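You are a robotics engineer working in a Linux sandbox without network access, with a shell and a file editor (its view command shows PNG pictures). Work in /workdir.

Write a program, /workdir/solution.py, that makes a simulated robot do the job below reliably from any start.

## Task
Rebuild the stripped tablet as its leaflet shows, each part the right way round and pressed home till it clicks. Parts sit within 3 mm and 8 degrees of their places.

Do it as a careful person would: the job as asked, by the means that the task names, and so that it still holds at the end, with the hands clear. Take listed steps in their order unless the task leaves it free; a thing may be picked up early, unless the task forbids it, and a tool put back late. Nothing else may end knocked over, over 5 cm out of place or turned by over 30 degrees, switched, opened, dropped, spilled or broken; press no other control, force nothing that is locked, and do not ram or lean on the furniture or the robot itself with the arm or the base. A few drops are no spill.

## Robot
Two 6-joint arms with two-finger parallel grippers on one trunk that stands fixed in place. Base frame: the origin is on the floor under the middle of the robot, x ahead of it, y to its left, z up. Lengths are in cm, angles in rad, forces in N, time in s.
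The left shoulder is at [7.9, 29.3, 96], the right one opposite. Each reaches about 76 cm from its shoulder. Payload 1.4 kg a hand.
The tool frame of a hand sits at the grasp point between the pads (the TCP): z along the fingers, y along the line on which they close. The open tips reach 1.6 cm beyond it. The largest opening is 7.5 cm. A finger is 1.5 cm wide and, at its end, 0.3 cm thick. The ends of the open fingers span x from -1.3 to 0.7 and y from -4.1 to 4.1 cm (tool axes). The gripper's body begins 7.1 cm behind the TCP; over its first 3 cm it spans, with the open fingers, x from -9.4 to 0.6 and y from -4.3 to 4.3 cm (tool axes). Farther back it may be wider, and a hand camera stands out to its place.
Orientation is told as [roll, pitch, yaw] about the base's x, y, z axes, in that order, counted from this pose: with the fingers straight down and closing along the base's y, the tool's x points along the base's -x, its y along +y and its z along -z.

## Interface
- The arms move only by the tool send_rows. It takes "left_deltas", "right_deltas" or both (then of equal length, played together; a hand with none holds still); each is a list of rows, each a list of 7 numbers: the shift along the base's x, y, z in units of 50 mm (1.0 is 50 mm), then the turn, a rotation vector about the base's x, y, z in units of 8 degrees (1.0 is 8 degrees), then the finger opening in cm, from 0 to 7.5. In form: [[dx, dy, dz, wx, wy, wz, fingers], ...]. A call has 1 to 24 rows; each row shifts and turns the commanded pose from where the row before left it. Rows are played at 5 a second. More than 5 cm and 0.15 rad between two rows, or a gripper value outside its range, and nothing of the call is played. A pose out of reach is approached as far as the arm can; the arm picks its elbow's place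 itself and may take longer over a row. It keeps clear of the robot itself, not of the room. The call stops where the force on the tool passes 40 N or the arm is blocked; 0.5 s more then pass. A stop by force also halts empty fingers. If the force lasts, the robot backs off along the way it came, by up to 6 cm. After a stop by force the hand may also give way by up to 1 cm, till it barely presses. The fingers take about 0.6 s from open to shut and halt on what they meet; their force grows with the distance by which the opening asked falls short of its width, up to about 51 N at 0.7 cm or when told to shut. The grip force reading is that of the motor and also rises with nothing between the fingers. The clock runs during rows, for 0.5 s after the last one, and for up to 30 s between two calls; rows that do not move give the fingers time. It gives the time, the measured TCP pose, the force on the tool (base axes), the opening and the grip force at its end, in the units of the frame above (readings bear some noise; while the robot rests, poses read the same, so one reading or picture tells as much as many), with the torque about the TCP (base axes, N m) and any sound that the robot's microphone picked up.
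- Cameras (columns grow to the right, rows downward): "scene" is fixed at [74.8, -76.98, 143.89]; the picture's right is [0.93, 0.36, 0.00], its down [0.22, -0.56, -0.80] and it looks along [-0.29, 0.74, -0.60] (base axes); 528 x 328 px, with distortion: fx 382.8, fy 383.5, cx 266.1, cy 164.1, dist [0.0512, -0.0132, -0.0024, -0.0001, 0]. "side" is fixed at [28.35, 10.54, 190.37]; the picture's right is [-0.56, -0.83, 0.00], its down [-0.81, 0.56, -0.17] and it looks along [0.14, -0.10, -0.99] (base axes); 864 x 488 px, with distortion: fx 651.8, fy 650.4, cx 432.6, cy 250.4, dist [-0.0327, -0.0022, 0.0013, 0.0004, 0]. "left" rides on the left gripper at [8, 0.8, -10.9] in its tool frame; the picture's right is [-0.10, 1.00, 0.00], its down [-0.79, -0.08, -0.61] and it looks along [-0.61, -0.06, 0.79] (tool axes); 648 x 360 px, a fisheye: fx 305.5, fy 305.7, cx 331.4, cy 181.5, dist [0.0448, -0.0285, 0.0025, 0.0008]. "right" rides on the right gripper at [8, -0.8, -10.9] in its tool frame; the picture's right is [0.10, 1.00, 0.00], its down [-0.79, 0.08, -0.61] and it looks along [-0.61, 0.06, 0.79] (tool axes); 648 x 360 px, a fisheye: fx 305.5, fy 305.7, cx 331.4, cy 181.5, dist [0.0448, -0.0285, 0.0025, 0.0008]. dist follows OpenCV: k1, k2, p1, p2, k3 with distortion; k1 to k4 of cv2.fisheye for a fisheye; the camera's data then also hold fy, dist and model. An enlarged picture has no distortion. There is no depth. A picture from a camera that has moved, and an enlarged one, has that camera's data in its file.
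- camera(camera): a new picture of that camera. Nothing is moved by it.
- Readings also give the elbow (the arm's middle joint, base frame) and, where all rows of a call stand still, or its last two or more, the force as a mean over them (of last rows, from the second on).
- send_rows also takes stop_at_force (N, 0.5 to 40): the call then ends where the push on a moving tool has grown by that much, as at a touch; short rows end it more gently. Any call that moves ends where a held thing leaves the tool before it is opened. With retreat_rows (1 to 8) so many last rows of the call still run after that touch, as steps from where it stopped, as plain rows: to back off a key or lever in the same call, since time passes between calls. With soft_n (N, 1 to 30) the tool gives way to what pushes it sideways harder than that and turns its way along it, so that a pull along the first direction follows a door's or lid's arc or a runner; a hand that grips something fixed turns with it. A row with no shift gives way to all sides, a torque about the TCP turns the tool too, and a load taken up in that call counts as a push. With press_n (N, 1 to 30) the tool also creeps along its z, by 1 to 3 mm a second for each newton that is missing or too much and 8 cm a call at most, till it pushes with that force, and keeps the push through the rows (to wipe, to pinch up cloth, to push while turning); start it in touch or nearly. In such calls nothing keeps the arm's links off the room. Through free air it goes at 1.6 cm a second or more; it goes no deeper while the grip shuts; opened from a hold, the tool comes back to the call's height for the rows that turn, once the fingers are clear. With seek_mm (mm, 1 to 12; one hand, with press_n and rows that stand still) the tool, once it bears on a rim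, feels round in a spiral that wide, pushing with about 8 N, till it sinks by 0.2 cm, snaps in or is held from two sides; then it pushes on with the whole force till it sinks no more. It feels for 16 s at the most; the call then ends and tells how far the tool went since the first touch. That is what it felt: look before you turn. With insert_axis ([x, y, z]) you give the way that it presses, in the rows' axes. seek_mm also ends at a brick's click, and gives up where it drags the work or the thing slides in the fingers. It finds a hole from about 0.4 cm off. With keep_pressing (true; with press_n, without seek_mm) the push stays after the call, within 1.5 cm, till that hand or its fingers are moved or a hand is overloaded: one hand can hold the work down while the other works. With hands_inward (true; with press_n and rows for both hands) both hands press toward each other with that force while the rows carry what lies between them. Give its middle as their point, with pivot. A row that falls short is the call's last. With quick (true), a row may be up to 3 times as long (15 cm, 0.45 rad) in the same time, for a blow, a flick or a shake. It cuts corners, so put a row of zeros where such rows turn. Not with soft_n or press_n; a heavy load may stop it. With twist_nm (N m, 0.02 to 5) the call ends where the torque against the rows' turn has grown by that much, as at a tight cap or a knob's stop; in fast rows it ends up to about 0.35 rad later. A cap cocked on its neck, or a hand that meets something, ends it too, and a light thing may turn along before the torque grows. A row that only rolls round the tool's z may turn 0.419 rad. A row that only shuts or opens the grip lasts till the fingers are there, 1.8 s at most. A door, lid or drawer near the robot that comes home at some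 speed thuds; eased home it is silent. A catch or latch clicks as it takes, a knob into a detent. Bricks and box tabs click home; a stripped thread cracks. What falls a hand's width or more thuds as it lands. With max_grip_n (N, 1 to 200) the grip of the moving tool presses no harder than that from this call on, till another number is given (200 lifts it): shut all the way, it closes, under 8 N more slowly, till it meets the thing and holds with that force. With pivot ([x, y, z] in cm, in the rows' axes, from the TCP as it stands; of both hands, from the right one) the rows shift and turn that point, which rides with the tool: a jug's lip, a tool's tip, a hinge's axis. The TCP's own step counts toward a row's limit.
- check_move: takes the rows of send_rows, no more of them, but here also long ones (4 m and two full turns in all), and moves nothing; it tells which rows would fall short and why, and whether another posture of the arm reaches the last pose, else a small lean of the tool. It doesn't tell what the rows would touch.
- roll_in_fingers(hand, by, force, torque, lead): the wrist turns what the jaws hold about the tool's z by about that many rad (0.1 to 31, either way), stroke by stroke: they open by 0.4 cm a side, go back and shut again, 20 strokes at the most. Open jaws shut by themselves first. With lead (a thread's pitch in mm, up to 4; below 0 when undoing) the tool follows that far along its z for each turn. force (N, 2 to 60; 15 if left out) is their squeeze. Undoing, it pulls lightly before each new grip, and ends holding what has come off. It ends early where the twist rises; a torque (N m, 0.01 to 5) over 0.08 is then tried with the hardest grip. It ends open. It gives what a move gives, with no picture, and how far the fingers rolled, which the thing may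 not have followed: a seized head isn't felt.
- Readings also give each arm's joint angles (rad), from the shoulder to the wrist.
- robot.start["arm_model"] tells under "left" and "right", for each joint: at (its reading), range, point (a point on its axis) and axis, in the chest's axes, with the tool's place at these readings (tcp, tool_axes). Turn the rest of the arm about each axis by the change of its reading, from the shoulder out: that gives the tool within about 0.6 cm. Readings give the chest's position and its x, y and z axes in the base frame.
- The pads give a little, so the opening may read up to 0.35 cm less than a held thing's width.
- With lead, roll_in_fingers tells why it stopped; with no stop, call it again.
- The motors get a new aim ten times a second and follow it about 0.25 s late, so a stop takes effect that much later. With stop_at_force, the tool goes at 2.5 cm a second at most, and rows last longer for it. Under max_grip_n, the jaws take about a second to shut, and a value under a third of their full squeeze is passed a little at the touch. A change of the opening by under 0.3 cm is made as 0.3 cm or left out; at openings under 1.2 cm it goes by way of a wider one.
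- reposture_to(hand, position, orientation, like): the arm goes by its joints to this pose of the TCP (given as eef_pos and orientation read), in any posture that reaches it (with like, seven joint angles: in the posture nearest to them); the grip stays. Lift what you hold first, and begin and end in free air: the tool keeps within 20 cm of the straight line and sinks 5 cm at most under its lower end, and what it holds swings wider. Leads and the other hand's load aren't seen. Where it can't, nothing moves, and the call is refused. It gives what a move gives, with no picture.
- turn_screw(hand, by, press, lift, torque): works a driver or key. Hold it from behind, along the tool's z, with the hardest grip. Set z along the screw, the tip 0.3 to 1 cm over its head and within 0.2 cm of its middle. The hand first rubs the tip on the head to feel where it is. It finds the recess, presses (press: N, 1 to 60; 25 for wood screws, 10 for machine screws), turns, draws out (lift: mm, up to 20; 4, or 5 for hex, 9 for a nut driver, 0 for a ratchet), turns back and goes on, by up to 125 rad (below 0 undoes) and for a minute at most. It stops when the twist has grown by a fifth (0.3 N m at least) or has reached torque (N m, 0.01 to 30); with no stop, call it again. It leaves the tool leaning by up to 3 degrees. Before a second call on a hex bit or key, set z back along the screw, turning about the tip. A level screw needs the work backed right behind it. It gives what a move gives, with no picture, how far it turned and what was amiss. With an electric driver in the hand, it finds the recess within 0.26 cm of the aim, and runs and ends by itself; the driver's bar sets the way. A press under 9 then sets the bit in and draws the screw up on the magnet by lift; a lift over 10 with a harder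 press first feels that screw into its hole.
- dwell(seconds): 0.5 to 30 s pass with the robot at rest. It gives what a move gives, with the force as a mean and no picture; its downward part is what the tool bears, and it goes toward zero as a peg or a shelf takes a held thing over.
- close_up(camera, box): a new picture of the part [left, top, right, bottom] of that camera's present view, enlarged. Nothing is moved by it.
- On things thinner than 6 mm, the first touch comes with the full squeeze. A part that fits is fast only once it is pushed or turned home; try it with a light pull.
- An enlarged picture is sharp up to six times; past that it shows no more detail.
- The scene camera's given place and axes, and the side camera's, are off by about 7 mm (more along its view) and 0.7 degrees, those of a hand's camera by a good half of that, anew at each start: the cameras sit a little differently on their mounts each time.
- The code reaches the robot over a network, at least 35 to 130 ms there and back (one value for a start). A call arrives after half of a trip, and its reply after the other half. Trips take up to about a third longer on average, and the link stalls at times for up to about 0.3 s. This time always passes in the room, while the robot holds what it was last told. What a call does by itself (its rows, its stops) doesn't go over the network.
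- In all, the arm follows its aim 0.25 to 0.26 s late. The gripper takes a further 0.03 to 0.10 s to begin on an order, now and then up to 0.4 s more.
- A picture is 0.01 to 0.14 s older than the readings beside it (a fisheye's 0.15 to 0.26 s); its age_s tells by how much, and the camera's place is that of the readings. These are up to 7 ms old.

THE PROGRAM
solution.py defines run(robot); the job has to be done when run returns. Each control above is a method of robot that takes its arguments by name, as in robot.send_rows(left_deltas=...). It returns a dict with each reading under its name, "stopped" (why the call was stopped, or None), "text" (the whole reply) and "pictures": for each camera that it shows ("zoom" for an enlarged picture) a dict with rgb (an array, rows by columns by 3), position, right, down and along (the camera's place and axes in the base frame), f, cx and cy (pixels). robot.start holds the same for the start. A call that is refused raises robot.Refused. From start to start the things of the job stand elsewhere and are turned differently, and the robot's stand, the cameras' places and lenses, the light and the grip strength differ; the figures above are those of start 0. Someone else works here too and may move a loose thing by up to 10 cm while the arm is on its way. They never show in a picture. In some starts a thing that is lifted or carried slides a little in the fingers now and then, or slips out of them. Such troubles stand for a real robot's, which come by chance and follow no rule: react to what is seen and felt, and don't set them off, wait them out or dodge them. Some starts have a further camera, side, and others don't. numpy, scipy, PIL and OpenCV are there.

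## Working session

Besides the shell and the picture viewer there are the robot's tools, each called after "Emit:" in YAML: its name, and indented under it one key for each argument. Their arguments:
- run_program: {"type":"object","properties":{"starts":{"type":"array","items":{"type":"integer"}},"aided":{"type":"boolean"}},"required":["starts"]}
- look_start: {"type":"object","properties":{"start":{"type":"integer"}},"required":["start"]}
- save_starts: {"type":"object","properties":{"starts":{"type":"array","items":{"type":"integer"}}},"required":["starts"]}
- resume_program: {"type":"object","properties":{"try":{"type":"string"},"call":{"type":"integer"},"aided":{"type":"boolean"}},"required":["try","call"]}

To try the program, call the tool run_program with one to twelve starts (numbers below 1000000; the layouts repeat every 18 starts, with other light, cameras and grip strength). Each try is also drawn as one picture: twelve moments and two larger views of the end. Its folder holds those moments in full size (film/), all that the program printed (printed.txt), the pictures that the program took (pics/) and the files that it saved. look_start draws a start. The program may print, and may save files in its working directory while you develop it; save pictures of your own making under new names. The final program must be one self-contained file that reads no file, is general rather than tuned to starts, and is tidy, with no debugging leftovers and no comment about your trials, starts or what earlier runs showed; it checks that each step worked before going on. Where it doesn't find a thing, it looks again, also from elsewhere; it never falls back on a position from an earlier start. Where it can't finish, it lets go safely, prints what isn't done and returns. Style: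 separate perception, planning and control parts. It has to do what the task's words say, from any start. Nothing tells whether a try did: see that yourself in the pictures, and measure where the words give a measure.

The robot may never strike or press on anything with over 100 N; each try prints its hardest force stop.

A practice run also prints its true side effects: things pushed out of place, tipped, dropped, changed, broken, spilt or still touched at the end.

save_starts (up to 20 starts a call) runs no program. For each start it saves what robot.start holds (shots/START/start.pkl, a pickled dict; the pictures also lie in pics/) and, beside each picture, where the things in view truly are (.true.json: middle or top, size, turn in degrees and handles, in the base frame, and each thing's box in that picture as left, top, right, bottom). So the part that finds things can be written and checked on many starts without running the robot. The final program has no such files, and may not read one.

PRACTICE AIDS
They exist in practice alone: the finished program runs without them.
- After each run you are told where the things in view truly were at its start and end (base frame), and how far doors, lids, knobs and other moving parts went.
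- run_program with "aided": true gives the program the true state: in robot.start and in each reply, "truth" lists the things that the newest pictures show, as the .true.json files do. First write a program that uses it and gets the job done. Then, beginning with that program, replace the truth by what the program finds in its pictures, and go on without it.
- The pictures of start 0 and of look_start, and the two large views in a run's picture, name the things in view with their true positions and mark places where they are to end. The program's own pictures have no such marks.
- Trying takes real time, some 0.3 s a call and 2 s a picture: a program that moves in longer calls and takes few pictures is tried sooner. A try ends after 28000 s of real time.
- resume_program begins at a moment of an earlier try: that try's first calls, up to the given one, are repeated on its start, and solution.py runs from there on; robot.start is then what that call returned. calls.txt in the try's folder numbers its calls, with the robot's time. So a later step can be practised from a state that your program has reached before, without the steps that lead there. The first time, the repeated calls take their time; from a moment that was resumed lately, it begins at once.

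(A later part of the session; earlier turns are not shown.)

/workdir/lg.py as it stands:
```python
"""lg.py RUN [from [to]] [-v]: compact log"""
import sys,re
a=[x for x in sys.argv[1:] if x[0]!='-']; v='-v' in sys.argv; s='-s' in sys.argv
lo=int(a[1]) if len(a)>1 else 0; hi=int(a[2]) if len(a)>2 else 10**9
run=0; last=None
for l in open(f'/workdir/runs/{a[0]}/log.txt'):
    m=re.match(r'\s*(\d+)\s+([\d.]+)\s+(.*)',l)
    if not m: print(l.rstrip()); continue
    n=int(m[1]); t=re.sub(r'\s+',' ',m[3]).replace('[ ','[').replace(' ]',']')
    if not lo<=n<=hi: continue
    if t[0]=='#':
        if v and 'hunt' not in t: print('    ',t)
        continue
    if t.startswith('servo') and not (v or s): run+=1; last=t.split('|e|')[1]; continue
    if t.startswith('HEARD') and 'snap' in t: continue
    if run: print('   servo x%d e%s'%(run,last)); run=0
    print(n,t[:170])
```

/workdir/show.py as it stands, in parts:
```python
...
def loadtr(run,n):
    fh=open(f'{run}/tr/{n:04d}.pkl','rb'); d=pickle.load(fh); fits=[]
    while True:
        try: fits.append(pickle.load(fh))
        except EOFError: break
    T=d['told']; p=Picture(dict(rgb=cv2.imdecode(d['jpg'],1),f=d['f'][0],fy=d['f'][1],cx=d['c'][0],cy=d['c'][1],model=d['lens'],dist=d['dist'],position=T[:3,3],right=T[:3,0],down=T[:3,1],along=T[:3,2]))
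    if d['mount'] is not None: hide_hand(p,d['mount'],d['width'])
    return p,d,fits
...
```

View /workdir/v/a.png

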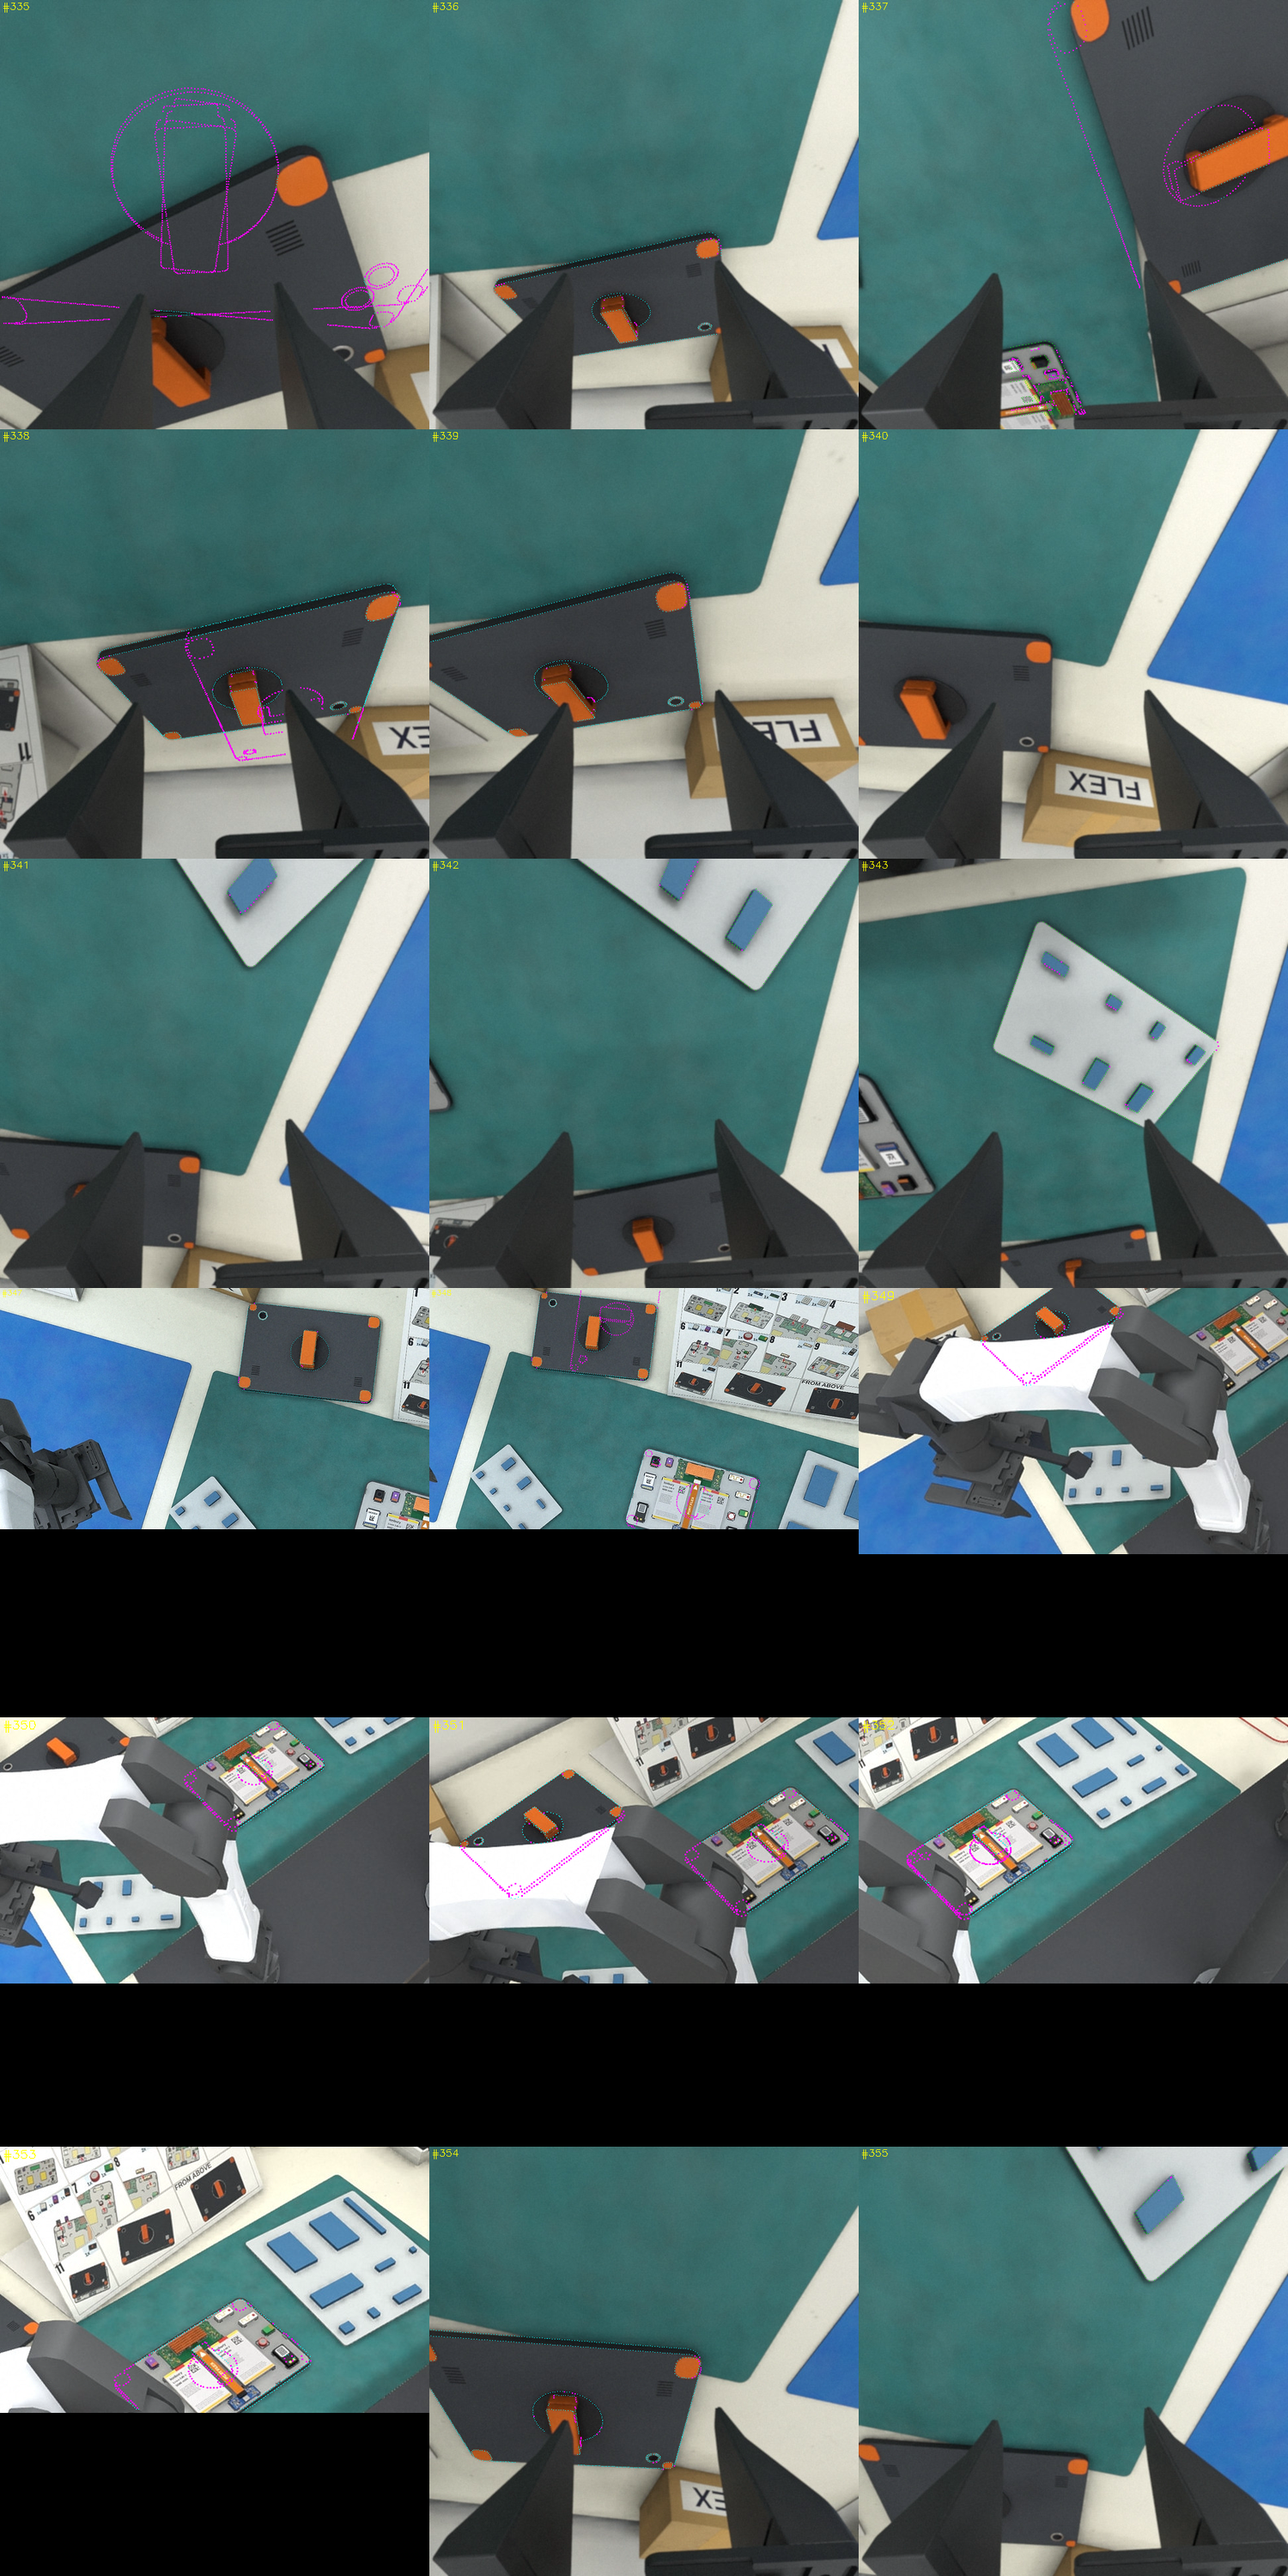

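```bash
cd /workdir && cat src/00_head.py && grep -n "MAT_" src/10_catalogue.py | head; python - <<'E'
from show import *
for n in (336,338,339,347,354):
    p,d,f=loadtr('runs/042_start135',n)
    for tag,g,c,s in f:
        if tag.startswith('hunt'): print(n,tag,(d['told']@g[0][1])[:3,3].round(1))
E
grep -n "shell at" runs/042_start135/printed.txt | head -3; python lg.py 042_start135 0 70 | head -30
```

```text
"""Rebuild the stripped tablet in the order of its leaflet.

Layout of this file
  geometry    rigid transforms
  catalogue   shape, print and seat of every part, and the order of the leaflet
  perception  pictures, search and edge fitting of the catalogue's models
  planning    arm kinematics, choice of hand and grip
  control     friction-aware arm motion, looking, picking, placing, pressing
  job         the leaflet's steps with their checks and retries

Lengths are in cm, angles in rad, forces in N.
"""
import contextlib
import copy
import functools
import itertools
import re
from collections import namedtuple

import cv2
import numpy as np
from scipy.linalg import block_diag, eigh
from scipy.spatial.transform import Rotation


# ============================================================================
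# Geometry
# ============================================================================

def pose(xyz=(0, 0, 0), rot=None):
    """A 4x4 transform from a position and a rotation matrix."""
    T = np.eye(4)
    T[:3, 3] = xyz
    if rot is not None:
        T[:3, :3] = rot
    return T


def turn(rotvec):
    return cv2.Rodrigues(np.asarray(rotvec, float))[0]


def rotvec(R):
    return Rotation.from_matrix(R[:3, :3]).as_rotvec()


def flat(x, y, z=0.0, yaw=0.0):
    """The pose of a thing that lies level."""
    return pose((x, y, z), turn((0, 0, yaw)))


def inv(T):
    return pose(-T[:3, :3].T @ T[:3, 3], T[:3, :3].T)


def apply(T, points):
    return np.asarray(points, float) @ T[:3, :3].T + T[:3, 3]


def step(xi):
    """A small motion (shift, rotation vector) as a transform."""
    return pose(xi[:3], turn(xi[3:]))


def unstep(T):
    return np.r_[T[:3, 3], rotvec(T)]


def wrap(angle):
    return (angle + np.pi) % (2 * np.pi) - np.pi


def yaw_of(T):
    return np.arctan2(T[1, 0] - T[0, 1], T[0, 0] + T[1, 1])


def tilt_of(T):
    return np.arccos(np.clip(T[2, 2], -1, 1))


def levelled(T, z=None):
    return flat(T[0, 3], T[1, 3], T[2, 3] if z is None else z, yaw_of(T))


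def lifted(T, height):
    return flat(0, 0, height) @ T


def at_height(T, camera, z):
    """A pose moved along a camera's line of sight to a height."""
    eye, ray = camera[:3, 3], T[:3, 3] - camera[:3, 3]
    return pose(eye + ray * (z - eye[2]) / ray[2], T[:3, :3])


def apart(A, B):
    """Distance between two poses as seen from above."""
    return np.linalg.norm(A[:2, 3] - B[:2, 3])


def angle_between(A, B):
    return np.arccos(np.clip((np.sum(A[:3, :3] * B[:3, :3]) - 1) / 2, -1, 1))


def unit(v):
    return v / np.maximum(np.linalg.norm(v, axis=-1, keepdims=True), 1e-9)


class Setback(Exception):
    """A step did not go as meant; the job takes stock and tries again."""
def TRACE(*args): pass  # DEV
def LOG(*args): pass  # DEV
def MOTION(*args): pass  # DEV
def REPORT(*args): pass  # DEV
def TRUTH(*args): pass  # DEV
def CHECKPOINT(*args): pass  # DEV
239:MAT_TOP = 74.2          # height of the work mat
240:MAT_THICKNESS = 0.2
241:MAT_MIDDLE, MAT_HALF = (0, 1), (44, 19)     # the mat's extent round the place where the shell is laid out
336 hunt cover q=0.92 [66.  31.3 73.9]
336 hunt cover q=0.92 [66.  31.3 73.9]
338 hunt cover q=0.94 [66.1 31.4 74. ]
338 hunt cover q=0.94 [66.1 31.4 74. ]
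338 hunt cover q=0.33 [69.4 35.9 74.3]
338 hunt cover q=0.33 [69.4 35.9 74.4]
339 hunt cover q=0.94 [65.8 30.9 73.6]
339 hunt cover q=0.94 [65.8 30.9 73.6]
347 hunt cover q=0.96 [65.7 31.7 74.1]
347 hunt cover q=0.96 [65.7 31.7 74.1]
354 hunt cover q=0.92 [66.  31.1 73.7]
354 hunt cover q=0.93 [66.  31.1 73.7]
39 mount left [-0.251 0.211 -0.082]
51 mount right [-0.506 0.043 0.074]
55 oddity 0.448 [32.698 -6.776 74.95]
55 found battery 0.79 [27.471 2.15 74.601] yaw -106 tilt 5
58 oddity 0.316 [39.5 -5.892 74.95]
58 found battery 0.92 [34.75 -8.092 74.796] yaw 83 tilt 11
58 CHECKPOINT 58 surveyed pics 36 real 650s cpu 118s
58 == clear battery [27.471 2.15 74.601]
58 route right cost 1.0 + 0.1 pitch 0 at [0. 1.1 0.24] w 5.6 open 6.6 7.5 [0. -12.5 -0.35 0. 0. 1.571] tilt 0.00
```

```bash
cd /workdir && python lg.py 042_start140 101 505
```

```text
101 DONE main board [0. 0.01 0. 0. 0. -0.002] TRUE tablet main board [43.9, 18.0, 74.7] yaw -90.0 tilt 0 z [74.6, 74.9]
101 CHECKPOINT 101 == fit socket board pics 41 real 581s cpu 80s
101 route right cost 2.0 + 1.0 pitch 28 at [-0. -0.159 -0.12] w 4.4 open 5.4 6.4 final tilt 0.00
   servo x3 e 0.2
115 closed w 4.32 tips at [0.015 -0.177 -0.074]
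119 STOPPED send_rows stopped in row 10 (right hand): the held thing left the tool; the commanded pose is now the measured one
121 SETBACK stopped in row 10 (right hand): the held thing left the tool; the commanded pose is now the measured one
123 SETBACK the socket board is not in the fingers
129 oddity 0.499 [46.405 -3.121 75.05]
135 oddity 0.337 [47.004 -7.033 75.05]
135 found socket board 0.74 [46.159 -5.367 75.053] yaw -108 tilt 168
135 righting left cost 0.9 tilt 168 -> 102 hand tilt 38 -> 52 w 4.4 at [26.079 1.284 77.845]
   servo x1 e 3.7
145 SETBACK the socket board has moved
145 righting right cost 0.9 tilt 179 -> 101 hand tilt 38 -> 40 w 4.4 at [30.534 -3.756 75.099]
153 SETBACK the socket board is not where it was
156 oddity 0.428 [37.224 -5.443 75.05]
159 oddity 0.688 [46.89 -7.445 75.05]
162 oddity 0.249 [37.415 -5.326 75.05]
165 oddity 0.528 [46.831 -7.349 75.05]
165 found socket board 0.61 [46.124 -5.429 75.313] yaw 85 tilt 156
165 righting right cost 0.3 tilt 156 -> 157 hand tilt 13 -> 12 w 4.4 at [26.079 1.284 74.331]
168 SETBACK the socket board can't be taken as planned
168 slide socket board right spot [-0.9 -0. 0.21] shift [-1.5 2.598 0.] pitch 10
   servo x2 e 0.9
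180 went [-2.186 3.587 -0.383] hand turned [0.024 0.018 0.007] lag [0.013 -0.004 -0.007 0.003 -0.008 0.012]
181 went [-2.114 3.519 -0.34] hand turned [0.02 0.014 0.007] lag [-0. -0.011 -0.009 0.011 0.014 0.002]
182 went [-2.001 3.147 -0.317] hand turned [0.002 0.008 0.007] lag [-0.013 -0.017 -0.009 0.013 0.019 -0.005]
188 SETBACK the socket board is not where it was
191 oddity 0.519 [46.999 -6.983 75.05]
194 oddity 0.500 [37.867 -5.336 75.05]
194 found socket board 0.63 [46.129 -5.42 75.305] yaw 85 tilt 156
194 righting right cost 1.8 tilt 156 -> 157 hand tilt 13 -> 12 w 4.4 at [26.079 1.284 74.33]
197 SETBACK the socket board can't be taken as planned
197 slide socket board right spot [-0.9 -0. 0.21] shift [-1.5 2.598 0.] pitch 0
   servo x1 e 0.7
207 went [-1.943 2.753 -0.239] hand turned [0.005 0.011 0.01] lag [0.023 0.063 -0.02 -0.004 -0.066 0.021]
211 JUMP [2.351 -1.388 0.061 -0.004 -0.003 0.003] doubt 0.10
213 JUMP [2.346 -1.392 0.058 -0.005 -0.003 0.003] doubt 0.10
214 SETBACK the socket board is not where it was
217 oddity 0.363 [37.27 -5.389 75.05]
220 oddity 0.494 [47.181 -4.507 75.05]
220 found socket board 0.76 [46.196 -5.357 75.294] yaw 82 tilt 159
220 righting left cost 20.6 tilt 159 -> 69 hand tilt 39 -> 80 w 1.6 at [26.114 5.284 83.639]
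   servo x2 e 0.4
239 SETBACK the fingers missed the socket board
239 righting left cost 20.2 tilt 160 -> 161 hand tilt 13 -> 12 w 4.4 at [30.57 0.244 74.3]
   servo x2 e 0.7
250 closed w 4.32 tips at [0.023 -0.194 0.457]
267 oddity 0.000 [30.826 29.243 74.95]
270 oddity 0.000 [30.826 29.243 74.95]
270 found socket board 0.90 [28.692 2.748 74.616] yaw -162 tilt 166
270 righting right cost 0.8 tilt 166 -> 97 hand tilt 33 -> 36 w 4.4 at [26.114 5.284 74.969]
   servo x2 e 1.0
285 closed w 4.32 tips at [0.208 -0.04 0.447]
300 oddity 0.000 [30.826 29.243 74.95]
305 oddity 0.001 [30.678 12.544 74.95]
308 oddity 0.000 [30.826 29.243 74.95]
311 oddity 0.000 [30.826 29.243 74.95]
311 found socket board 0.82 [26.582 5.034 74.931] yaw 60 tilt 90
311 righting right cost 0.3 tilt 90 -> 54 hand tilt 0 -> 36 w 4.4 at [26.114 5.284 74.992]
   servo x3 e 0.3
325 closed w 4.32 tips at [-0.02 0.339 0.684]
339 oddity 0.000 [30.826 29.243 74.95]
342 oddity 0.000 [30.826 29.243 74.95]
342 found socket board 0.78 [27.176 4.809 74.03] yaw 42 tilt 1
342 haul 1.3 against 20.6 [1.5 -2.598 0.]
342 slide socket board left spot [-0.9 -0. 0.21] shift [1.5 -2.598 0.] pitch 0
   servo x2 e 0.6
357 went [1.898 -2.981 -0.085] hand turned [-0.017 -0.01 -0.002] lag [0.011 0.036 -0.022 -0.067 -0.008 0.017]
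361 dragged to [29.051 1.991 74.2] yaw 43 tilt 0
361 route left cost 3.2 + 0.2 pitch 10 at [-0.4 0. -0.12] w 1.6 open 2.6 3.6 final tilt 0.00
   servo x2 e 0.7
372 closed w 1.52 tips at [-0.431 -0.01 -0.093]
   servo x2 e 1.2
385 landed [-0.033 -0.049 0.008 -0.001 -0.004 -0.001] gap -0.00 drop 0.02
389 lies [0.031 -0.027 0. 0. 0. -0.172]
389 route left cost 0.5 + 0.1 pitch 10 at [-0. -0.4 -0.12] w 4.4 open 5.4 6.4 final tilt 0.00
   servo x2 e 0.4
402 SETBACK the fingers missed the socket board
402 route left cost 1.5 + 0.0 pitch 10 at [-0. -0.675 0.045] w 4.4 open 5.4 6.4 final tilt 0.00
   servo x2 e 0.8
415 SETBACK the fingers missed the socket board
415 route left cost 3.2 + 0.2 pitch 10 at [-0.4 0. -0.12] w 1.6 open 2.6 3.6 final tilt 0.00
   servo x2 e 0.6
426 JUMP [-0.149 -0.404 0.043 -0.001 -0.002 -0.003] doubt 0.09
428 JUMP [-0.151 -0.406 0.042 -0.001 -0.002 -0.003] doubt 0.09
429 closed w 1.52 tips at [-0.321 -0.383 -0.154]
436 SLID [-0.021 -0.38 0.04 -0.098 -0.015 -0.001]
   servo x5 e 0.6
447 landed [-0.042 -0.035 -0.069 -0.006 -0.006 0.004] gap -0.09 drop 0.16
451 lies [0.02 -0.011 0. 0. 0. -0.2]
451 route left cost 3.2 + 0.2 pitch 10 at [-0.4 0. -0.12] w 1.6 open 2.6 3.6 final tilt 0.00
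   servo x2 e 0.8
462 JUMP [-0.115 -0.434 0.049 -0.001 -0.002 -0.003] doubt 0.09
464 JUMP [-0.114 -0.434 0.049 -0.001 -0.002 -0.003] doubt 0.09
465 closed w 1.52 tips at [-0.323 -0.309 -0.149]
472 SLID [-0.012 -0.329 0.029 -0.064 -0.012 -0.081]
   servo x5 e 0.6
483 landed [-0.027 -0.041 -0.075 -0.002 -0.01 -0.001] gap -0.10 drop 0.15
487 lies [0.013 -0.024 0. 0. 0. -0.013]
   servo x2 e 0.1
501 DONE socket board [0.007 0.007 0. 0. 0. -0.012] TRUE tablet socket board [33.0, 17.9, 74.8] yaw -90.0 tilt 0 z [74.6, 75.1]
501 CHECKPOINT 501 == fit large can pics 144 real 1618s cpu 360s
501 route left cost 0.1 + 0.0 pitch 10 at [-0. -0.4 -0.12] w 2.6 open 3.6 4.58 final tilt 0.00
504 SETBACK the large can has moved
504 route left cost 0.5 + 0.2 pitch 20 at [-0.25 0. -0.12] w 2.2 open 3.2 4.17 final tilt 0.00
```

```bash
cd /workdir && for r in 042_start137 042_start140 041_start120 036_start85 035_start79; do echo $r; python lg.py $r | awk '/fit motor/{f=1} /fit headphone/{f=0} f' | cut -c1-170; done; grep -n "motor" src/*.py; cat src/35_planner.py
```

```text
042_start137
732 CHECKPOINT 732 == fit motor pics 227 real 1491s cpu 143s
732 route right cost 0.0 + 0.1 pitch 10 at [-0. -0.4 0.] w 1.3 open 2.3 3.2752608480661682 final tilt 0.00
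   servo x3 e 0.2
747 closed w 1.18 tips at [0.016 -0.355 -0.046]
   servo x4 e 0.8
765 landed [-0.084 0.096 0.247 0.004 0.005 -0.001] gap 0.24 drop 0.06
768 landed [-0.077 0.088 0.227 0.003 0.004 -0.] gap 0.22 drop 0.06
771 landed [-0.044 0.016 0.202 0.002 0.004 -0.003] gap 0.20 drop 0.06
775 lies [0.025 0.006 0. 0. 0. -0.]
   servo x2 e 0.4
789 DONE motor [-0.007 0.004 0. 0. 0. -0.003] 
042_start140
908 CHECKPOINT 908 == fit motor pics 263 real 2240s cpu 405s
908 route right cost 0.4 + 0.1 pitch 20 at [-0. -0.25 0.] w 1.3 open 2.3 3.2752608480661682 final tilt 0.00
   servo x4 e 0.2
924 closed w 1.16 tips at [0.012 -0.207 -0.063]
   servo x2 e 0.9
936 landed [0.078 -0.02 -0.022 0.007 -0.01 -0.002] gap -0.03 drop 0.08
941 lies [-0.041 0.045 0. 0. 0. 0.001]
   servo x2 e 1.1
953 pushed 12 lag 6.5 tip [0.344 -0.093 0.184]
957 DONE motor [-0.007 0.002 0. 0. 0. -0.003] TRUE vibration motor [38.9, 9.3, 74.8] yaw -101.0 tilt 0 z [74.6, 75.1]
041_start120
679 CHECKPOINT 679 == fit motor pics 218 real 1753s cpu 191s
679 route right cost 1.6 + 0.1 pitch 28 at [-0. -0.159 0.] w 1.3 open 2.3 3.2752608480661682 final tilt 0.00
   servo x4 e 0.4
696 closed w 1.20 tips at [0.002 -0.126 -0.103]
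   servo x3 e 1.0
711 landed [-0.052 0.017 0.037 0.003 0.001 0.] gap 0.03 drop 0.12
716 lies [0.021 0.007 0. 0. 0. 0.004]
   servo x3 e 1.2
733 pushed 12 lag 6.0 tip [-0.22 -0.184 0.219]
738 DONE motor [0.006 0.013 0. 0. 0. -0.004] TRUE vibration motor [47.8, 4.5, 74.8] yaw -82.0 tilt 0 z [74.6, 75.1]
036_start85
912 CHECKPOINT 912 == fit motor pics 305 real 1888s cpu 180s
912 route right cost 0.1 + 0.1 pitch 10 at [-0. -0.4 0.] w 1.3 open 2.3 3.2752608480661682 final tilt 0.00
   servo x4 e 1.2
929 closed w 1.18 tips at [0.004 -0.443 -0.239]
   servo x5 e 0.9
950 landed [0.048 -0.051 -0.017 0.004 0.001 -0.] gap -0.02 drop 0.26
954 lies [0.005 0.013 0. 0. 0. -0.005]
   servo x2 e 1.2
965 pushed 12 lag 5.5 tip [0.178 -0.264 0.171]
969 DONE motor [-0.011 0.013 0. 0. 0. 0.004] TRUE vibration motor [45.6, -4.8, 74.8] yaw -103.0 tilt 0 z [74.6, 75.1]
035_start79
657 CHECKPOINT 657 == fit motor pics 218 real 1529s cpu 160s
657 route right cost 0.6 + 0.9 pitch 20 at [0.25 -0. 0.] w 1.3 open 2.3 3.2752608480661682 final tilt 0.00
   servo x3 e 0.6
672 closed w 1.17 tips at [0.263 -0.012 -0.02]
   servo x4 e 5.1
689 JUMP [0.291 0.219 0.143 -0.006 0.007 0.003] doubt 0.09
   servo x11 e 0.3
717 landed [-0.051 0.035 -0.004 -0.015 -0.007 0.001] gap -0.02 drop 0.05
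721 lies [0.01 -0.011 0. 0. 0. -0.004]
   servo x2 e 1.0
740 DONE motor [0.002 0.009 0. 0. 0. -0.004] TRUE vibration motor [42.3, 10.2, 74.8] yaw -97.0 tilt 0 z [74.6, 75.1]
src/10_catalogue.py:153:def motor():
src/10_catalogue.py:199:    "motor": motor(), "headphone socket": headphone_socket(),
src/10_catalogue.py:204:SYMMETRY = {"large can": np.pi, "small can": np.pi, "heat sink": np.pi, "motor": 0.01}
src/10_catalogue.py:214:    "motor": Handling(0.0), "headphone socket": Handling(0.17), "antenna": Handling(0.15),
src/10_catalogue.py:230:    Seat("motor", (8.4, -1.0, 0), RED), Seat("headphone socket", (10.6, 0.2, 0), GREEN),
src/10_catalogue.py:280:    ["large can", "small can", "heat sink", "modem"], ["main board", "socket board", "motor"],
src/20_vision.py:433:    """How far a hand truly lies from where its motors read it.
src/20_vision.py:501:        """The tool pose that the motors read when the hand is at a pose, or that they
src/35_planner.py:212:        if thing.kind == "motor":
src/40_arm.py:8:BACKLASH = np.array([0.0027, 0, 0, 0, 0, 0])                    # how far a link may stay behind its motor
src/50_skills.py:284:        tilt, along = min(0.06, 0.15 / grip.width), 0.12 if thing.kind == "motor" else 0.2


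def leaning(yaw, pitch, spin=0.0):
    """The hand's axes with the fingers leaning by `pitch` towards the direction `yaw`."""
    return turn((0, 0, yaw)) @ turn((0, -pitch, 0)) @ DOWN @ turn((0, 0, spin))


def self_clearance(tool):
    """How far the hand's outline stays from the robot's shoulders and platform, less a margin."""
    x, y, z = apply(tool, OUTLINE).T
    return min(np.hypot(x - 6.7, np.abs(y) - 29.3).min() - 11, np.maximum(x - 19, z - 89.5).min())


Grip = namedtuple("Grip", "cost hand width")    # the hand's pose in the part's frame
Hold = namedtuple("Hold", "cost arm grip pose opening")     # a grip on a part at a pose
Poke = namedtuple("Poke", "cost arm hand tip")  # closed fingers; `tip` is their lowest point in the hand

OUTLINE = [(x, side * y, z) for side in (-1, 1) for x, y, z in (       # camera, body and fingers, in the tool's frame
    (8, 0, -12), (-9.4, 4.3, -7.1), (0.6, 4.3, -7.1), (-2, 4.1, 0))]
FINGER_THICKNESS = 0.35
BULK = np.array([(x, side * y, z) for side in (-1, 1) for x, y, z in (
    (0.3, 4.3, -8.7), (-9.9, 4.3, -8.7), (-9.9, 1.4, -8.7), (2, 6.5, -12), (-6, 6.5, -12),
    (11.3, 2.5, -10.2), (11.3, 0.5, -10.2))])
BLADE = np.array([(x, 0, -depth) for depth in (0, 0.4, 1.0, 2.5)
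                  for x in np.linspace(0, -FINGER_END - 1.02 * depth, 4)])


def fingertips(hand, opening):
    """Points along the ends of both fingers."""
    return apply(hand, np.vstack([BLADE[:4] + (0, side * (opening / 2 + 0.2), 0) for side in (-1, 1)]))


def grips(kind):
    """Every way of taking a part from above, the handiest first."""
    handling = HANDLING[kind]
    size = handling.size or MODELS[kind].size[:2]
    found = []
    for quarter, degrees in itertools.product(range(4), (0, 10, 20, 28, 34, 38, -10, -20, -30)):
        length, width = size[quarter % 2], size[1 - quarter % 2]
        if width > OPEN - 1:
            continue
        pitch, yaw = np.radians(degrees), quarter * np.pi / 2
        back = np.interp(degrees, (-30, -20, 0, 10, 20, 35), (0.9, 0.85, 0.5, 0.4, 0.25, 0.08))
        height = handling.tips + FINGER_END * max(0, -np.sin(pitch))
        for offset in (length / 2 - 1) * np.array((0, -0.5, 0.5, -1, 1) if length > 3.4 else (0,)):
            cost = np.interp(degrees, (-30, -10, 0, 10, 20, 28, 38), (4.0, 1.0, 0.1, 0, 0.4, 1.5, 6.0))
            cost += 0.35 * abs(offset) + 0.5 * (width > length + 1) + 3 * (1 - quarter % 2 == handling.cramped)
            hand = pose(turn((0, 0, yaw)) @ (offset - back, 0, height), leaning(yaw, pitch))
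            found.append(Grip(cost, hand, width))
    return sorted(found, key=lambda grip: grip.cost)


class Planner:
    """Chooses hands, grips and resting places by what they cost in reach and room."""

    HANDOVER = 4.0      # the cost of laying a part down on the way

    def __init__(self, scene, arms):
        self.scene, self.arms = scene, arms
        self.berth = None       # where the shell is to lie while it is worked on
        self.snags = []         # arms and hand poses with which the present step has gone wrong

    def stretch(self, point, arms=None):
        """How far a point is from the nearer shoulder, as seen from above."""
        return min(np.linalg.norm(point[:2] - arm.chain.points[0, :2]) for arm in arms or self.arms)

    def choose_berth(self):
        """Have the shell drawn nearer if its far seats are at the end of the arms' reach."""
        excess = self.stretch(apply(self.scene.mat, (0, 6, 0))) - 52
        self.berth = self.scene.mat @ flat(0, -min(excess, 9.0) if excess > 2 else 0)

    def on_berth(self, model, T):
        """Whether a model at a pose lies in the shell's way to its berth."""
        corners = apply(inv(self.berth) @ T, model.corners)[:, :2]
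        return ((corners.min(0) < (12.8, 8)) & (corners.max(0) > (-12.8, -9))).all()

    def stance(self, arm, hand, anchor, skip=(), care=1.2):
        """What it costs an arm to hold its hand at a pose; None if it can't.
        `care` weighs the sway of an arm that is nearly stretched."""
        if arm.chain.inverse(hand @ inv(HAND))[1] < -3:
            return None
        tool = arm.belief.tool(hand, anchor, 1)
        q, room = arm.chain.inverse(tool)
        clearance = self_clearance(tool)
        if room < 0.55 or arm.chain.inverse(lifted(tool, 5))[1] < 0.3 or clearance < 0:
            return None
        bulk = apply(hand, BULK)
        if (bulk[:, 2] - self.scene.ground(bulk, skip)).min() < 0.35:
            return None
        snags = sum(other is arm and apart(T, hand) < 2.5 and angle_between(T, hand) < 0.3 for other, T in self.snags)
        return (care * max(0, 2.5 - room) + 4 * max(0, 1.5 - room) + 2 * max(0, abs(q[4] - np.pi / 2) - 0.6)
                + 0.15 * abs(q[5]) + 0.5 * max(0, 2.5 - clearance) + 1.5 * snags)

    def finger_room(self, thing, hand, width, floor):
        """How far each finger can stand off a part before it meets something that rises above its floor."""
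        offsets = np.arange(0.06, 1.7, 0.12)
        points = np.array([BLADE + (0, side * (width / 2 + offset), 0) for offset in offsets for side in (-1, 1)])
        points = apply(hand, points.reshape(-1, 3))
        ground = self.scene.ground(points, [thing])
        depth = np.where(ground > floor + 0.03, ground - points[:, 2], 0).reshape(len(offsets), -1).max(1)
        return np.r_[offsets[depth > 0.1], 1.8][0] - 0.06 - FINGER_THICKNESS

    def hold(self, arm, thing, grip, T, anchor, picking):
        """The hold of a grip on a thing at the pose T; None if the arm can't get there."""
        cost = self.stance(arm, T @ grip.hand, anchor, [thing], 1.2 if picking else 2.4)
        if cost is None:
            return None
        floor = T[2, 3] if tilt_of(T) < 0.6 else apply(T, thing.model.skin)[:, 2].min()
        room = self.finger_room(thing, T @ grip.hand, grip.width, floor + 0.1 * (picking and not thing.firm))
        gap = np.clip(room - 0.2, 0.3, 1.0) if picking else np.clip(room - 0.1, 0.25, 0.5)
        cost += 2 * max(0, (0.9 if picking else 0.6) - room) + 25 * max(0, (0.35 if picking else 0.2) - room)
        cost += 15 * picking * max(0, abs(T[2, :3] @ grip.hand[:3, 1]) - 0.25)      # one finger stands far below the other
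        return Hold(cost, arm, grip, T, min(OPEN, grip.width + 2 * gap))

    def holds(self, thing, T, anchor, picking, arms=None):
        options = itertools.product(arms or self.arms, grips(thing.kind))
        return [h for h in (self.hold(arm, thing, grip, T, anchor, picking) for arm, grip in options) if h]

    def landing(self, thing, start, goal, anchor):
        """The best hold with which a grip ends at the goal. A part that is out of
        level reach is put down on its near edge and let fall flat."""
        options = []
        for roll in (0, 0.05, 0.1, 0.15, 0.2, 0.25, 0.3, 0.36):
            drop = start.grip.width * np.sin(roll)
            for side in (-1, 1) if roll else (1,):
                across = unit(start.grip.hand[:3, 1] * (1, 1, 0)) * side
                edge = pose(-across * start.grip.width / 2)
                T = goal @ edge @ pose(rot=turn(np.cross(across, (0, 0, roll)))) @ inv(edge)
                end = self.hold(start.arm, thing, start.grip, T, anchor, False)
                if end:
                    options.append(end._replace(cost=end.cost + 6 * drop + 12 * roll))
            if options and (not roll or len(options) > 2) or thing.kind != "main board":
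                break
        return min(options, key=lambda h: h.cost, default=None)

    def resting_places(self, thing, off_shell, margin=0.7, enough=10):
        """Level, free places to lay a thing down for a while, with their anchors: round the
        shell and, if those are not enough, all over the mat and on the broad pedestals."""
        shell, model, places = self.scene.bases["shell"], thing.model, []
        if thing.kind == "cover":
            for name, yaw in itertools.product(TRAYS, np.radians(np.arange(0, 360, 30))):
                tray = self.scene.bases[name]
                T = tray.pose @ flat(0, 0, 0, yaw)
                places.append((levelled(T, self.scene.under(model, T, [thing]).max() - 0.7), tray.anchor))
            return places
        near = [(x, y) for x in range(-24, 25, 4) for y in (-12.5, 12.5)]
        near += [(x, y) for x in (-21, -17, 17, 21) for y in (-8, -4, 0, 4)]
        near += [] if off_shell else [(x, -1.2) for x in (-4, 0, 4)]
        anywhere = list(itertools.product(range(-39, 40, 3), range(-15, 22, 3)))
        pending = apart(shell.pose, self.berth) > 2.5 and not any(t.fixed for t in self.scene.things)
        for spots, on_mat in ((near, off_shell), (anywhere, True)):
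            for (x, y), yaw in itertools.product(spots, np.radians(np.arange(0, 360, 45))):
                T = (self.berth if pending and off_shell else shell.pose) @ flat(x, y, 0, yaw)
                heights = self.scene.under(model, T, [thing], margin)
                if np.ptp(heights) > 0.05 or heights.min() < MAT_TOP - 0.05:
                    continue
                if not on_mat or heights.max() <= MAT_TOP and not (pending and self.on_berth(model, T)):
                    places.append((levelled(T, heights.max()), self.scene.nearest_anchor(T)))
            if len(places) > enough:
                return places
        tray = self.scene.bases["large tray"]
        for (kind, x, y), yaw in itertools.product(TRAYS["large tray"], np.radians(np.arange(0, 360, 45))):
            T = tray.pose @ flat(x, y, PEDESTAL - 0.05, yaw)
            if kind in ("main board", "battery") and self.scene.under(model, T, [thing], margin).max() < T[2, 3] + 0.02:
                places.append((T, tray.anchor))
        return places

    def route(self, thing, goal, starts, aside=False):
        """The next leg of a thing's way to the goal as (one of the holds to start with, hold at
        its end, the end's anchor, whether that is the goal); None if no hand can take it."""
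        shell = self.scene.bases["shell"].anchor
        starts = sorted((s._replace(cost=s.cost + s.grip.cost) for s in starts), key=lambda h: h.cost)
        best, bound = None, np.inf
        for start in () if aside else starts:
            end = self.landing(thing, start, goal, shell) if start.cost < bound else None
            if end and start.cost + end.cost < bound:
                best, bound = (start, end, shell, True), start.cost + end.cost
        if not starts or bound < starts[0].cost + self.HANDOVER:
            return best
        lasts = [self.landing(thing, Hold(0, arm, grip, None, None), goal, shell)
                 for arm, grip in itertools.product(self.arms, grips(thing.kind))]
        lasts = sorted((h._replace(cost=h.cost + h.grip.cost) for h in lasts if h), key=lambda h: h.cost)
        for enough in (10, np.inf):
            for T, anchor in self.resting_places(thing, aside or thing.kind == "battery", enough=enough):
                if not thing.holder and apart(T, thing.pose) < 3 and abs(wrap(yaw_of(T) - yaw_of(thing.pose))) < 0.4:
                    continue
                onward = self.cheapest(thing, lasts, T, anchor, True, 20)
                rest = onward[0] if onward else 25 + 4 * abs(wrap(yaw_of(T) - yaw_of(goal))) + 0.2 * T[0, 3]
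                rest += self.HANDOVER + 0.03 * apart(T, goal)
                first = self.cheapest(thing, starts, T, anchor, False, bound - rest)
                if first:
                    best, bound = (*first[1:], anchor, False), first[0] + rest
            if bound < starts[0].cost + 4 * self.HANDOVER:
                break
        return best

    def cheapest(self, thing, holds, T, anchor, picking, bound):
        """Of holds sorted by cost, the one whose grip also does best at T, as (cost, it, its hold at T)."""
        best = None
        for hold in holds:
            if hold.cost >= bound:
                break
            other = self.hold(hold.arm, thing, hold.grip, T, anchor, picking)
            if other and hold.cost + other.cost < bound:
                bound = hold.cost + other.cost
                best = bound, hold, other
        return best

    def rescues(self, thing):
        """Every hold on a toppled part that closes along one of its level edges."""
        T, model, holds = thing.pose, thing.model, []
        if thing.kind == "motor":
            T = T @ flat(0, 0, 0, np.arctan2(T[2, 1], T[2, 0]))
        floor = apply(T, model.skin)[:, 2].min()
        for k, side, degrees, arm in itertools.product((0, 1), (-1, 1), (-26, -13, 0, 13, 26, 33, 38), self.arms):
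            across, along = side * T[:3, k], T[:3, 1 - k]
            if abs(across[2]) > 0.55 or model.size[k] > OPEN - 1:
                continue
            down = unit(np.cross(across, np.cross(across, (0, 0, 1))))
            R = np.c_[np.cross(across, down), across, down] @ turn((0, -np.radians(degrees), 0))
            tip = np.average(BLADE[:4], 0, np.exp(-BLADE[:4] @ R[2] / 0.1))
            for offset in (0, -1, 1)[:3 if model.size[1 - k] > 2.5 else 1]:
                spot = apply(T, model.middle) + along * offset * min(3.5, 0.8 * model.size[1 - k] / 2 - 0.4)
                spot[2] = max(spot[2] - 0.35, floor + 0.5 * abs(across[2]) * model.size[k])
                grip = Grip(4 * abs(across[2]) + (degrees / 45) ** 2, inv(thing.pose) @ pose(spot - R @ tip, R), model.size[k])
                holds.append(self.hold(arm, thing, grip, thing.pose, thing.anchor, True))
        return [hold._replace(cost=hold.cost + hold.grip.cost) for hold in holds if hold]

    def releases(self, thing, start, turning):
        """The leans at which a held part, if let go, falls the right way up or at least onto its
        side, or else stays as it lay, as (cost, lean, the hand's height over the ground)."""
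        model, part = thing.model, inv(start.grip.hand)
        across = np.argmax(np.abs(start.grip.hand[:2, 1]))
        tipping = np.arctan2(model.size[2], model.size[1 - across])     # on its side, it stands a lean of this much
        for pitch in np.radians(np.arange(-84, 85, 4)):
            R = pose(rot=leaning(0, pitch))
            lowest = apply(R @ part, model.skin)[:, 2].min()
            height = max(-lowest, 0.1 - apply(R, BLADE)[:, 2].min(), 1.2 - apply(R, BULK)[:, 2].min())
            tilt, fall = tilt_of(R @ part), height + lowest
            if not turning:
                yield 8 * abs(tilt - tilt_of(thing.pose)) + 8 * fall, pitch, height
            elif tilt < np.pi / 2 - tipping - 0.25:
                yield 1.5 * tilt + 2 * fall + 0.1 * height, pitch, height
            elif abs(tilt - np.pi / 2) < tipping - 0.1 and tilt_of(thing.pose) > 2.2:
                yield 7 + 8 * fall, pitch, height

    def righting(self, thing, turning):
        """How to turn a toppled part back, or without turning to lay it where that is easier, as (hold
        on it, the hand's pose to let it go at, anchor); None if there is no way."""
        plans = sorted(((start.cost + cost, start, pitch, height) for start in self.rescues(thing)
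                        for cost, pitch, height in self.releases(thing, start, turning)), key=lambda plan: plan[0])
        places = [(T, anchor) for T, anchor in self.resting_places(thing, True, 2.0)]
        places = list({tuple(T[:2, 3].round()): (T, anchor) for T, anchor in places}.values())
        best, bound = None, np.inf
        for cost, start, pitch, height in plans[:80]:
            for (T, anchor), yaw in itertools.product(places, np.radians(np.arange(0, 360, 30))):
                stretch = np.linalg.norm(T[:2, 3] - start.arm.chain.points[0, :2])
                total = cost + 0.03 * apart(T, thing.pose) + 0.15 * max(0, abs(stretch - 40) - 7)
                hands = [pose(T[:3, 3] + (0, 0, height), leaning(yaw, pitch))]
                hands += [] if turning else [pose(T[:3, 3] + (0, 0, 0.1), leaning(yaw, np.radians(38)))]
                for hand in hands:
                    stance = self.stance(start.arm, hand, anchor, [thing]) if total < bound - 0.3 else None
                    total += np.inf if stance is None else stance
                if total < bound:
                    best, bound = (start, hands[0], anchor), total
        return best

    def poke(self, thing, point, force, prefer=None, shift=(0, 0, 0)):
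        """The best way to put closed fingers on a point of a thing, push down and then
        move by a shift; None if there is none."""
        options = []
        for arm, degrees, swing, spin in itertools.product(
                self.arms, (-40, -28, -15, 0, 10, 20, 28, 34, 40, 46, 52, 58, 62), (0, -0.4, 0.4),
                np.radians(np.arange(-90, 91, 30))):
            outward = point - arm.chain.points[0]
            R = leaning(np.arctan2(outward[1], outward[0]) + swing, np.radians(degrees), spin)
            ends = np.array([(x, y, 0) for x in (0, -FINGER_END) for y in (-0.33, 0.33)])
            tip = np.average(ends, 0, np.exp(-ends @ R[2] / 0.05))
            hand = pose(point - R @ tip, R)
            cost = (degrees / 20) ** 2 + 2 * (degrees < 0) + abs(swing) + 0.4 * abs(spin) + 0.04 * np.hypot(*outward[:2])
            options.append(Poke(cost + 1.5 * (arm is not prefer), arm, hand, tip))
        best = None
        for option in sorted(options, key=lambda o: o.cost):
            if best and option.cost >= best.cost:
                break
            cost = self.stance(option.arm, option.hand, thing.anchor)
            if cost is None or any(shift) and self.stance(option.arm, pose(shift) @ option.hand, thing.anchor) is None:
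                continue
            chain = option.arm.chain
            q = chain.inverse(option.arm.belief.tool(option.hand, thing.anchor, 1))[0]
            aim = chain.forward(q - force * chain.lever(q, point)[2] / STIFFNESS)
            blade = apply(option.hand, np.vstack([BLADE + (0, y, 0) for y in (-0.5, 0.5)]))
            cost += option.cost + 10 * max(0, (self.scene.ground(blade, [thing]) - blade[:, 2]).max() + 0.05)
            cost += max(0, -self_clearance(aim)) + 5 * max(0, -chain.inverse(aim)[1])
            if best is None or cost < best.cost:
                best = option._replace(cost=cost)
        return best

    def haul(self, thing, arms=None):
        """The slide over free ground after which a thing is easiest to take, as (cost, shift)."""
        model, options = thing.model, [(np.inf, None)]
        floor = self.scene.under(model, thing.pose, [thing]).max()
        homeward = np.sign(self.berth[0, 3] - thing.pose[0, 3])
        nearest = min(self.berth[0, 3] - 4, thing.pose[0, 3] - 0.6)
        for angle in np.radians(np.arange(0, 360, 20)):
            for distance in np.arange(1.5, 16, 1.5):
                shift = distance * np.array([np.cos(angle), np.sin(angle), 0])
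                T = pose(shift) @ thing.pose
                heights = self.scene.under(model, T, [thing], 0.2 * min(distance - 1.5, 2))
                brink = heights.min() < min(floor, MAT_TOP) - 0.05 and shift[0] * homeward < 1
                if heights.max() > floor + 0.05 or brink or T[0, 3] < nearest:
                    break
                T = levelled(T, np.percentile(heights, 72))
                starts = self.holds(thing, T, thing.anchor, True, arms) if distance > 2 else []
                remote = 12 + 0.5 * abs(self.stretch(T[:3, 3], arms) - 44)
                cost = min((h.cost + h.grip.cost for h in starts), default=remote)
                fall = max(0, apply(thing.pose, model.skin)[:, 2].min() - T[2, 3])
                options.append((cost + 0.25 * distance + (2 if model.radius > 4 else 15) * fall, shift))
        return min(options, key=lambda option: option[0])

    def post(self, eye):
        """A hand pose beside the shell from which it sees in under a cover that the other hand holds."""
        shell, side, options = self.scene.bases["shell"], np.sign(eye.chain.points[0, 1]), []
        for swing, degrees, distance in itertools.product((0.55, 0.3, 0, -0.3), (26, 18, 32), (36, 42)):
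            R = leaning(yaw_of(shell.pose) + (swing if side > 0 else np.pi - swing), np.radians(degrees))
            hand = pose(apply(shell.pose, (-4 * side, 0, 0)) - R @ (eye.mount[:3, 3] + distance * SIGHT_LINE), R)
            cost = self.stance(eye, hand, shell.anchor)
            if cost is not None:
                options.append((cost - 2 * abs(swing) + abs(degrees - 26) / 8 + distance / 6, hand))
        if not options:
            raise Setback("nowhere to look from")
        return min(options, key=lambda option: option[0])[1]

    def vantage(self, point, anchor, distance, arms=None, normal=(0, 0, 0)):
        """An arm and a hand pose from which a point shows in the middle of the close view,
        and a face with the given normal shows broadly."""
        best = None
        for arm, degrees, yaw, extra in itertools.product(
                arms or self.arms, (0, -12, 12, 24, 33), np.radians(np.arange(-120, 121, 20)), (0, 6, 12, 18, 26, 36)):
            R = leaning(yaw, np.radians(degrees))
            cost = (degrees / 14) ** 2 + extra / 5 - 14 * abs(R @ SIGHT_LINE @ normal)
            cost += 0.02 * np.linalg.norm(point[:2] - arm.chain.points[0, :2]) + 0.5 * arm.parked
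            if best and cost >= best[0]:
                continue
            hand = pose(point - R @ (arm.mount[:3, 3] + (distance + extra) * SIGHT_LINE), R)
            stance = self.stance(arm, hand, anchor)
            if stance is not None and (best is None or cost + stance < best[0]):
                best = cost + stance, arm, hand
        return best and best[1:]
```

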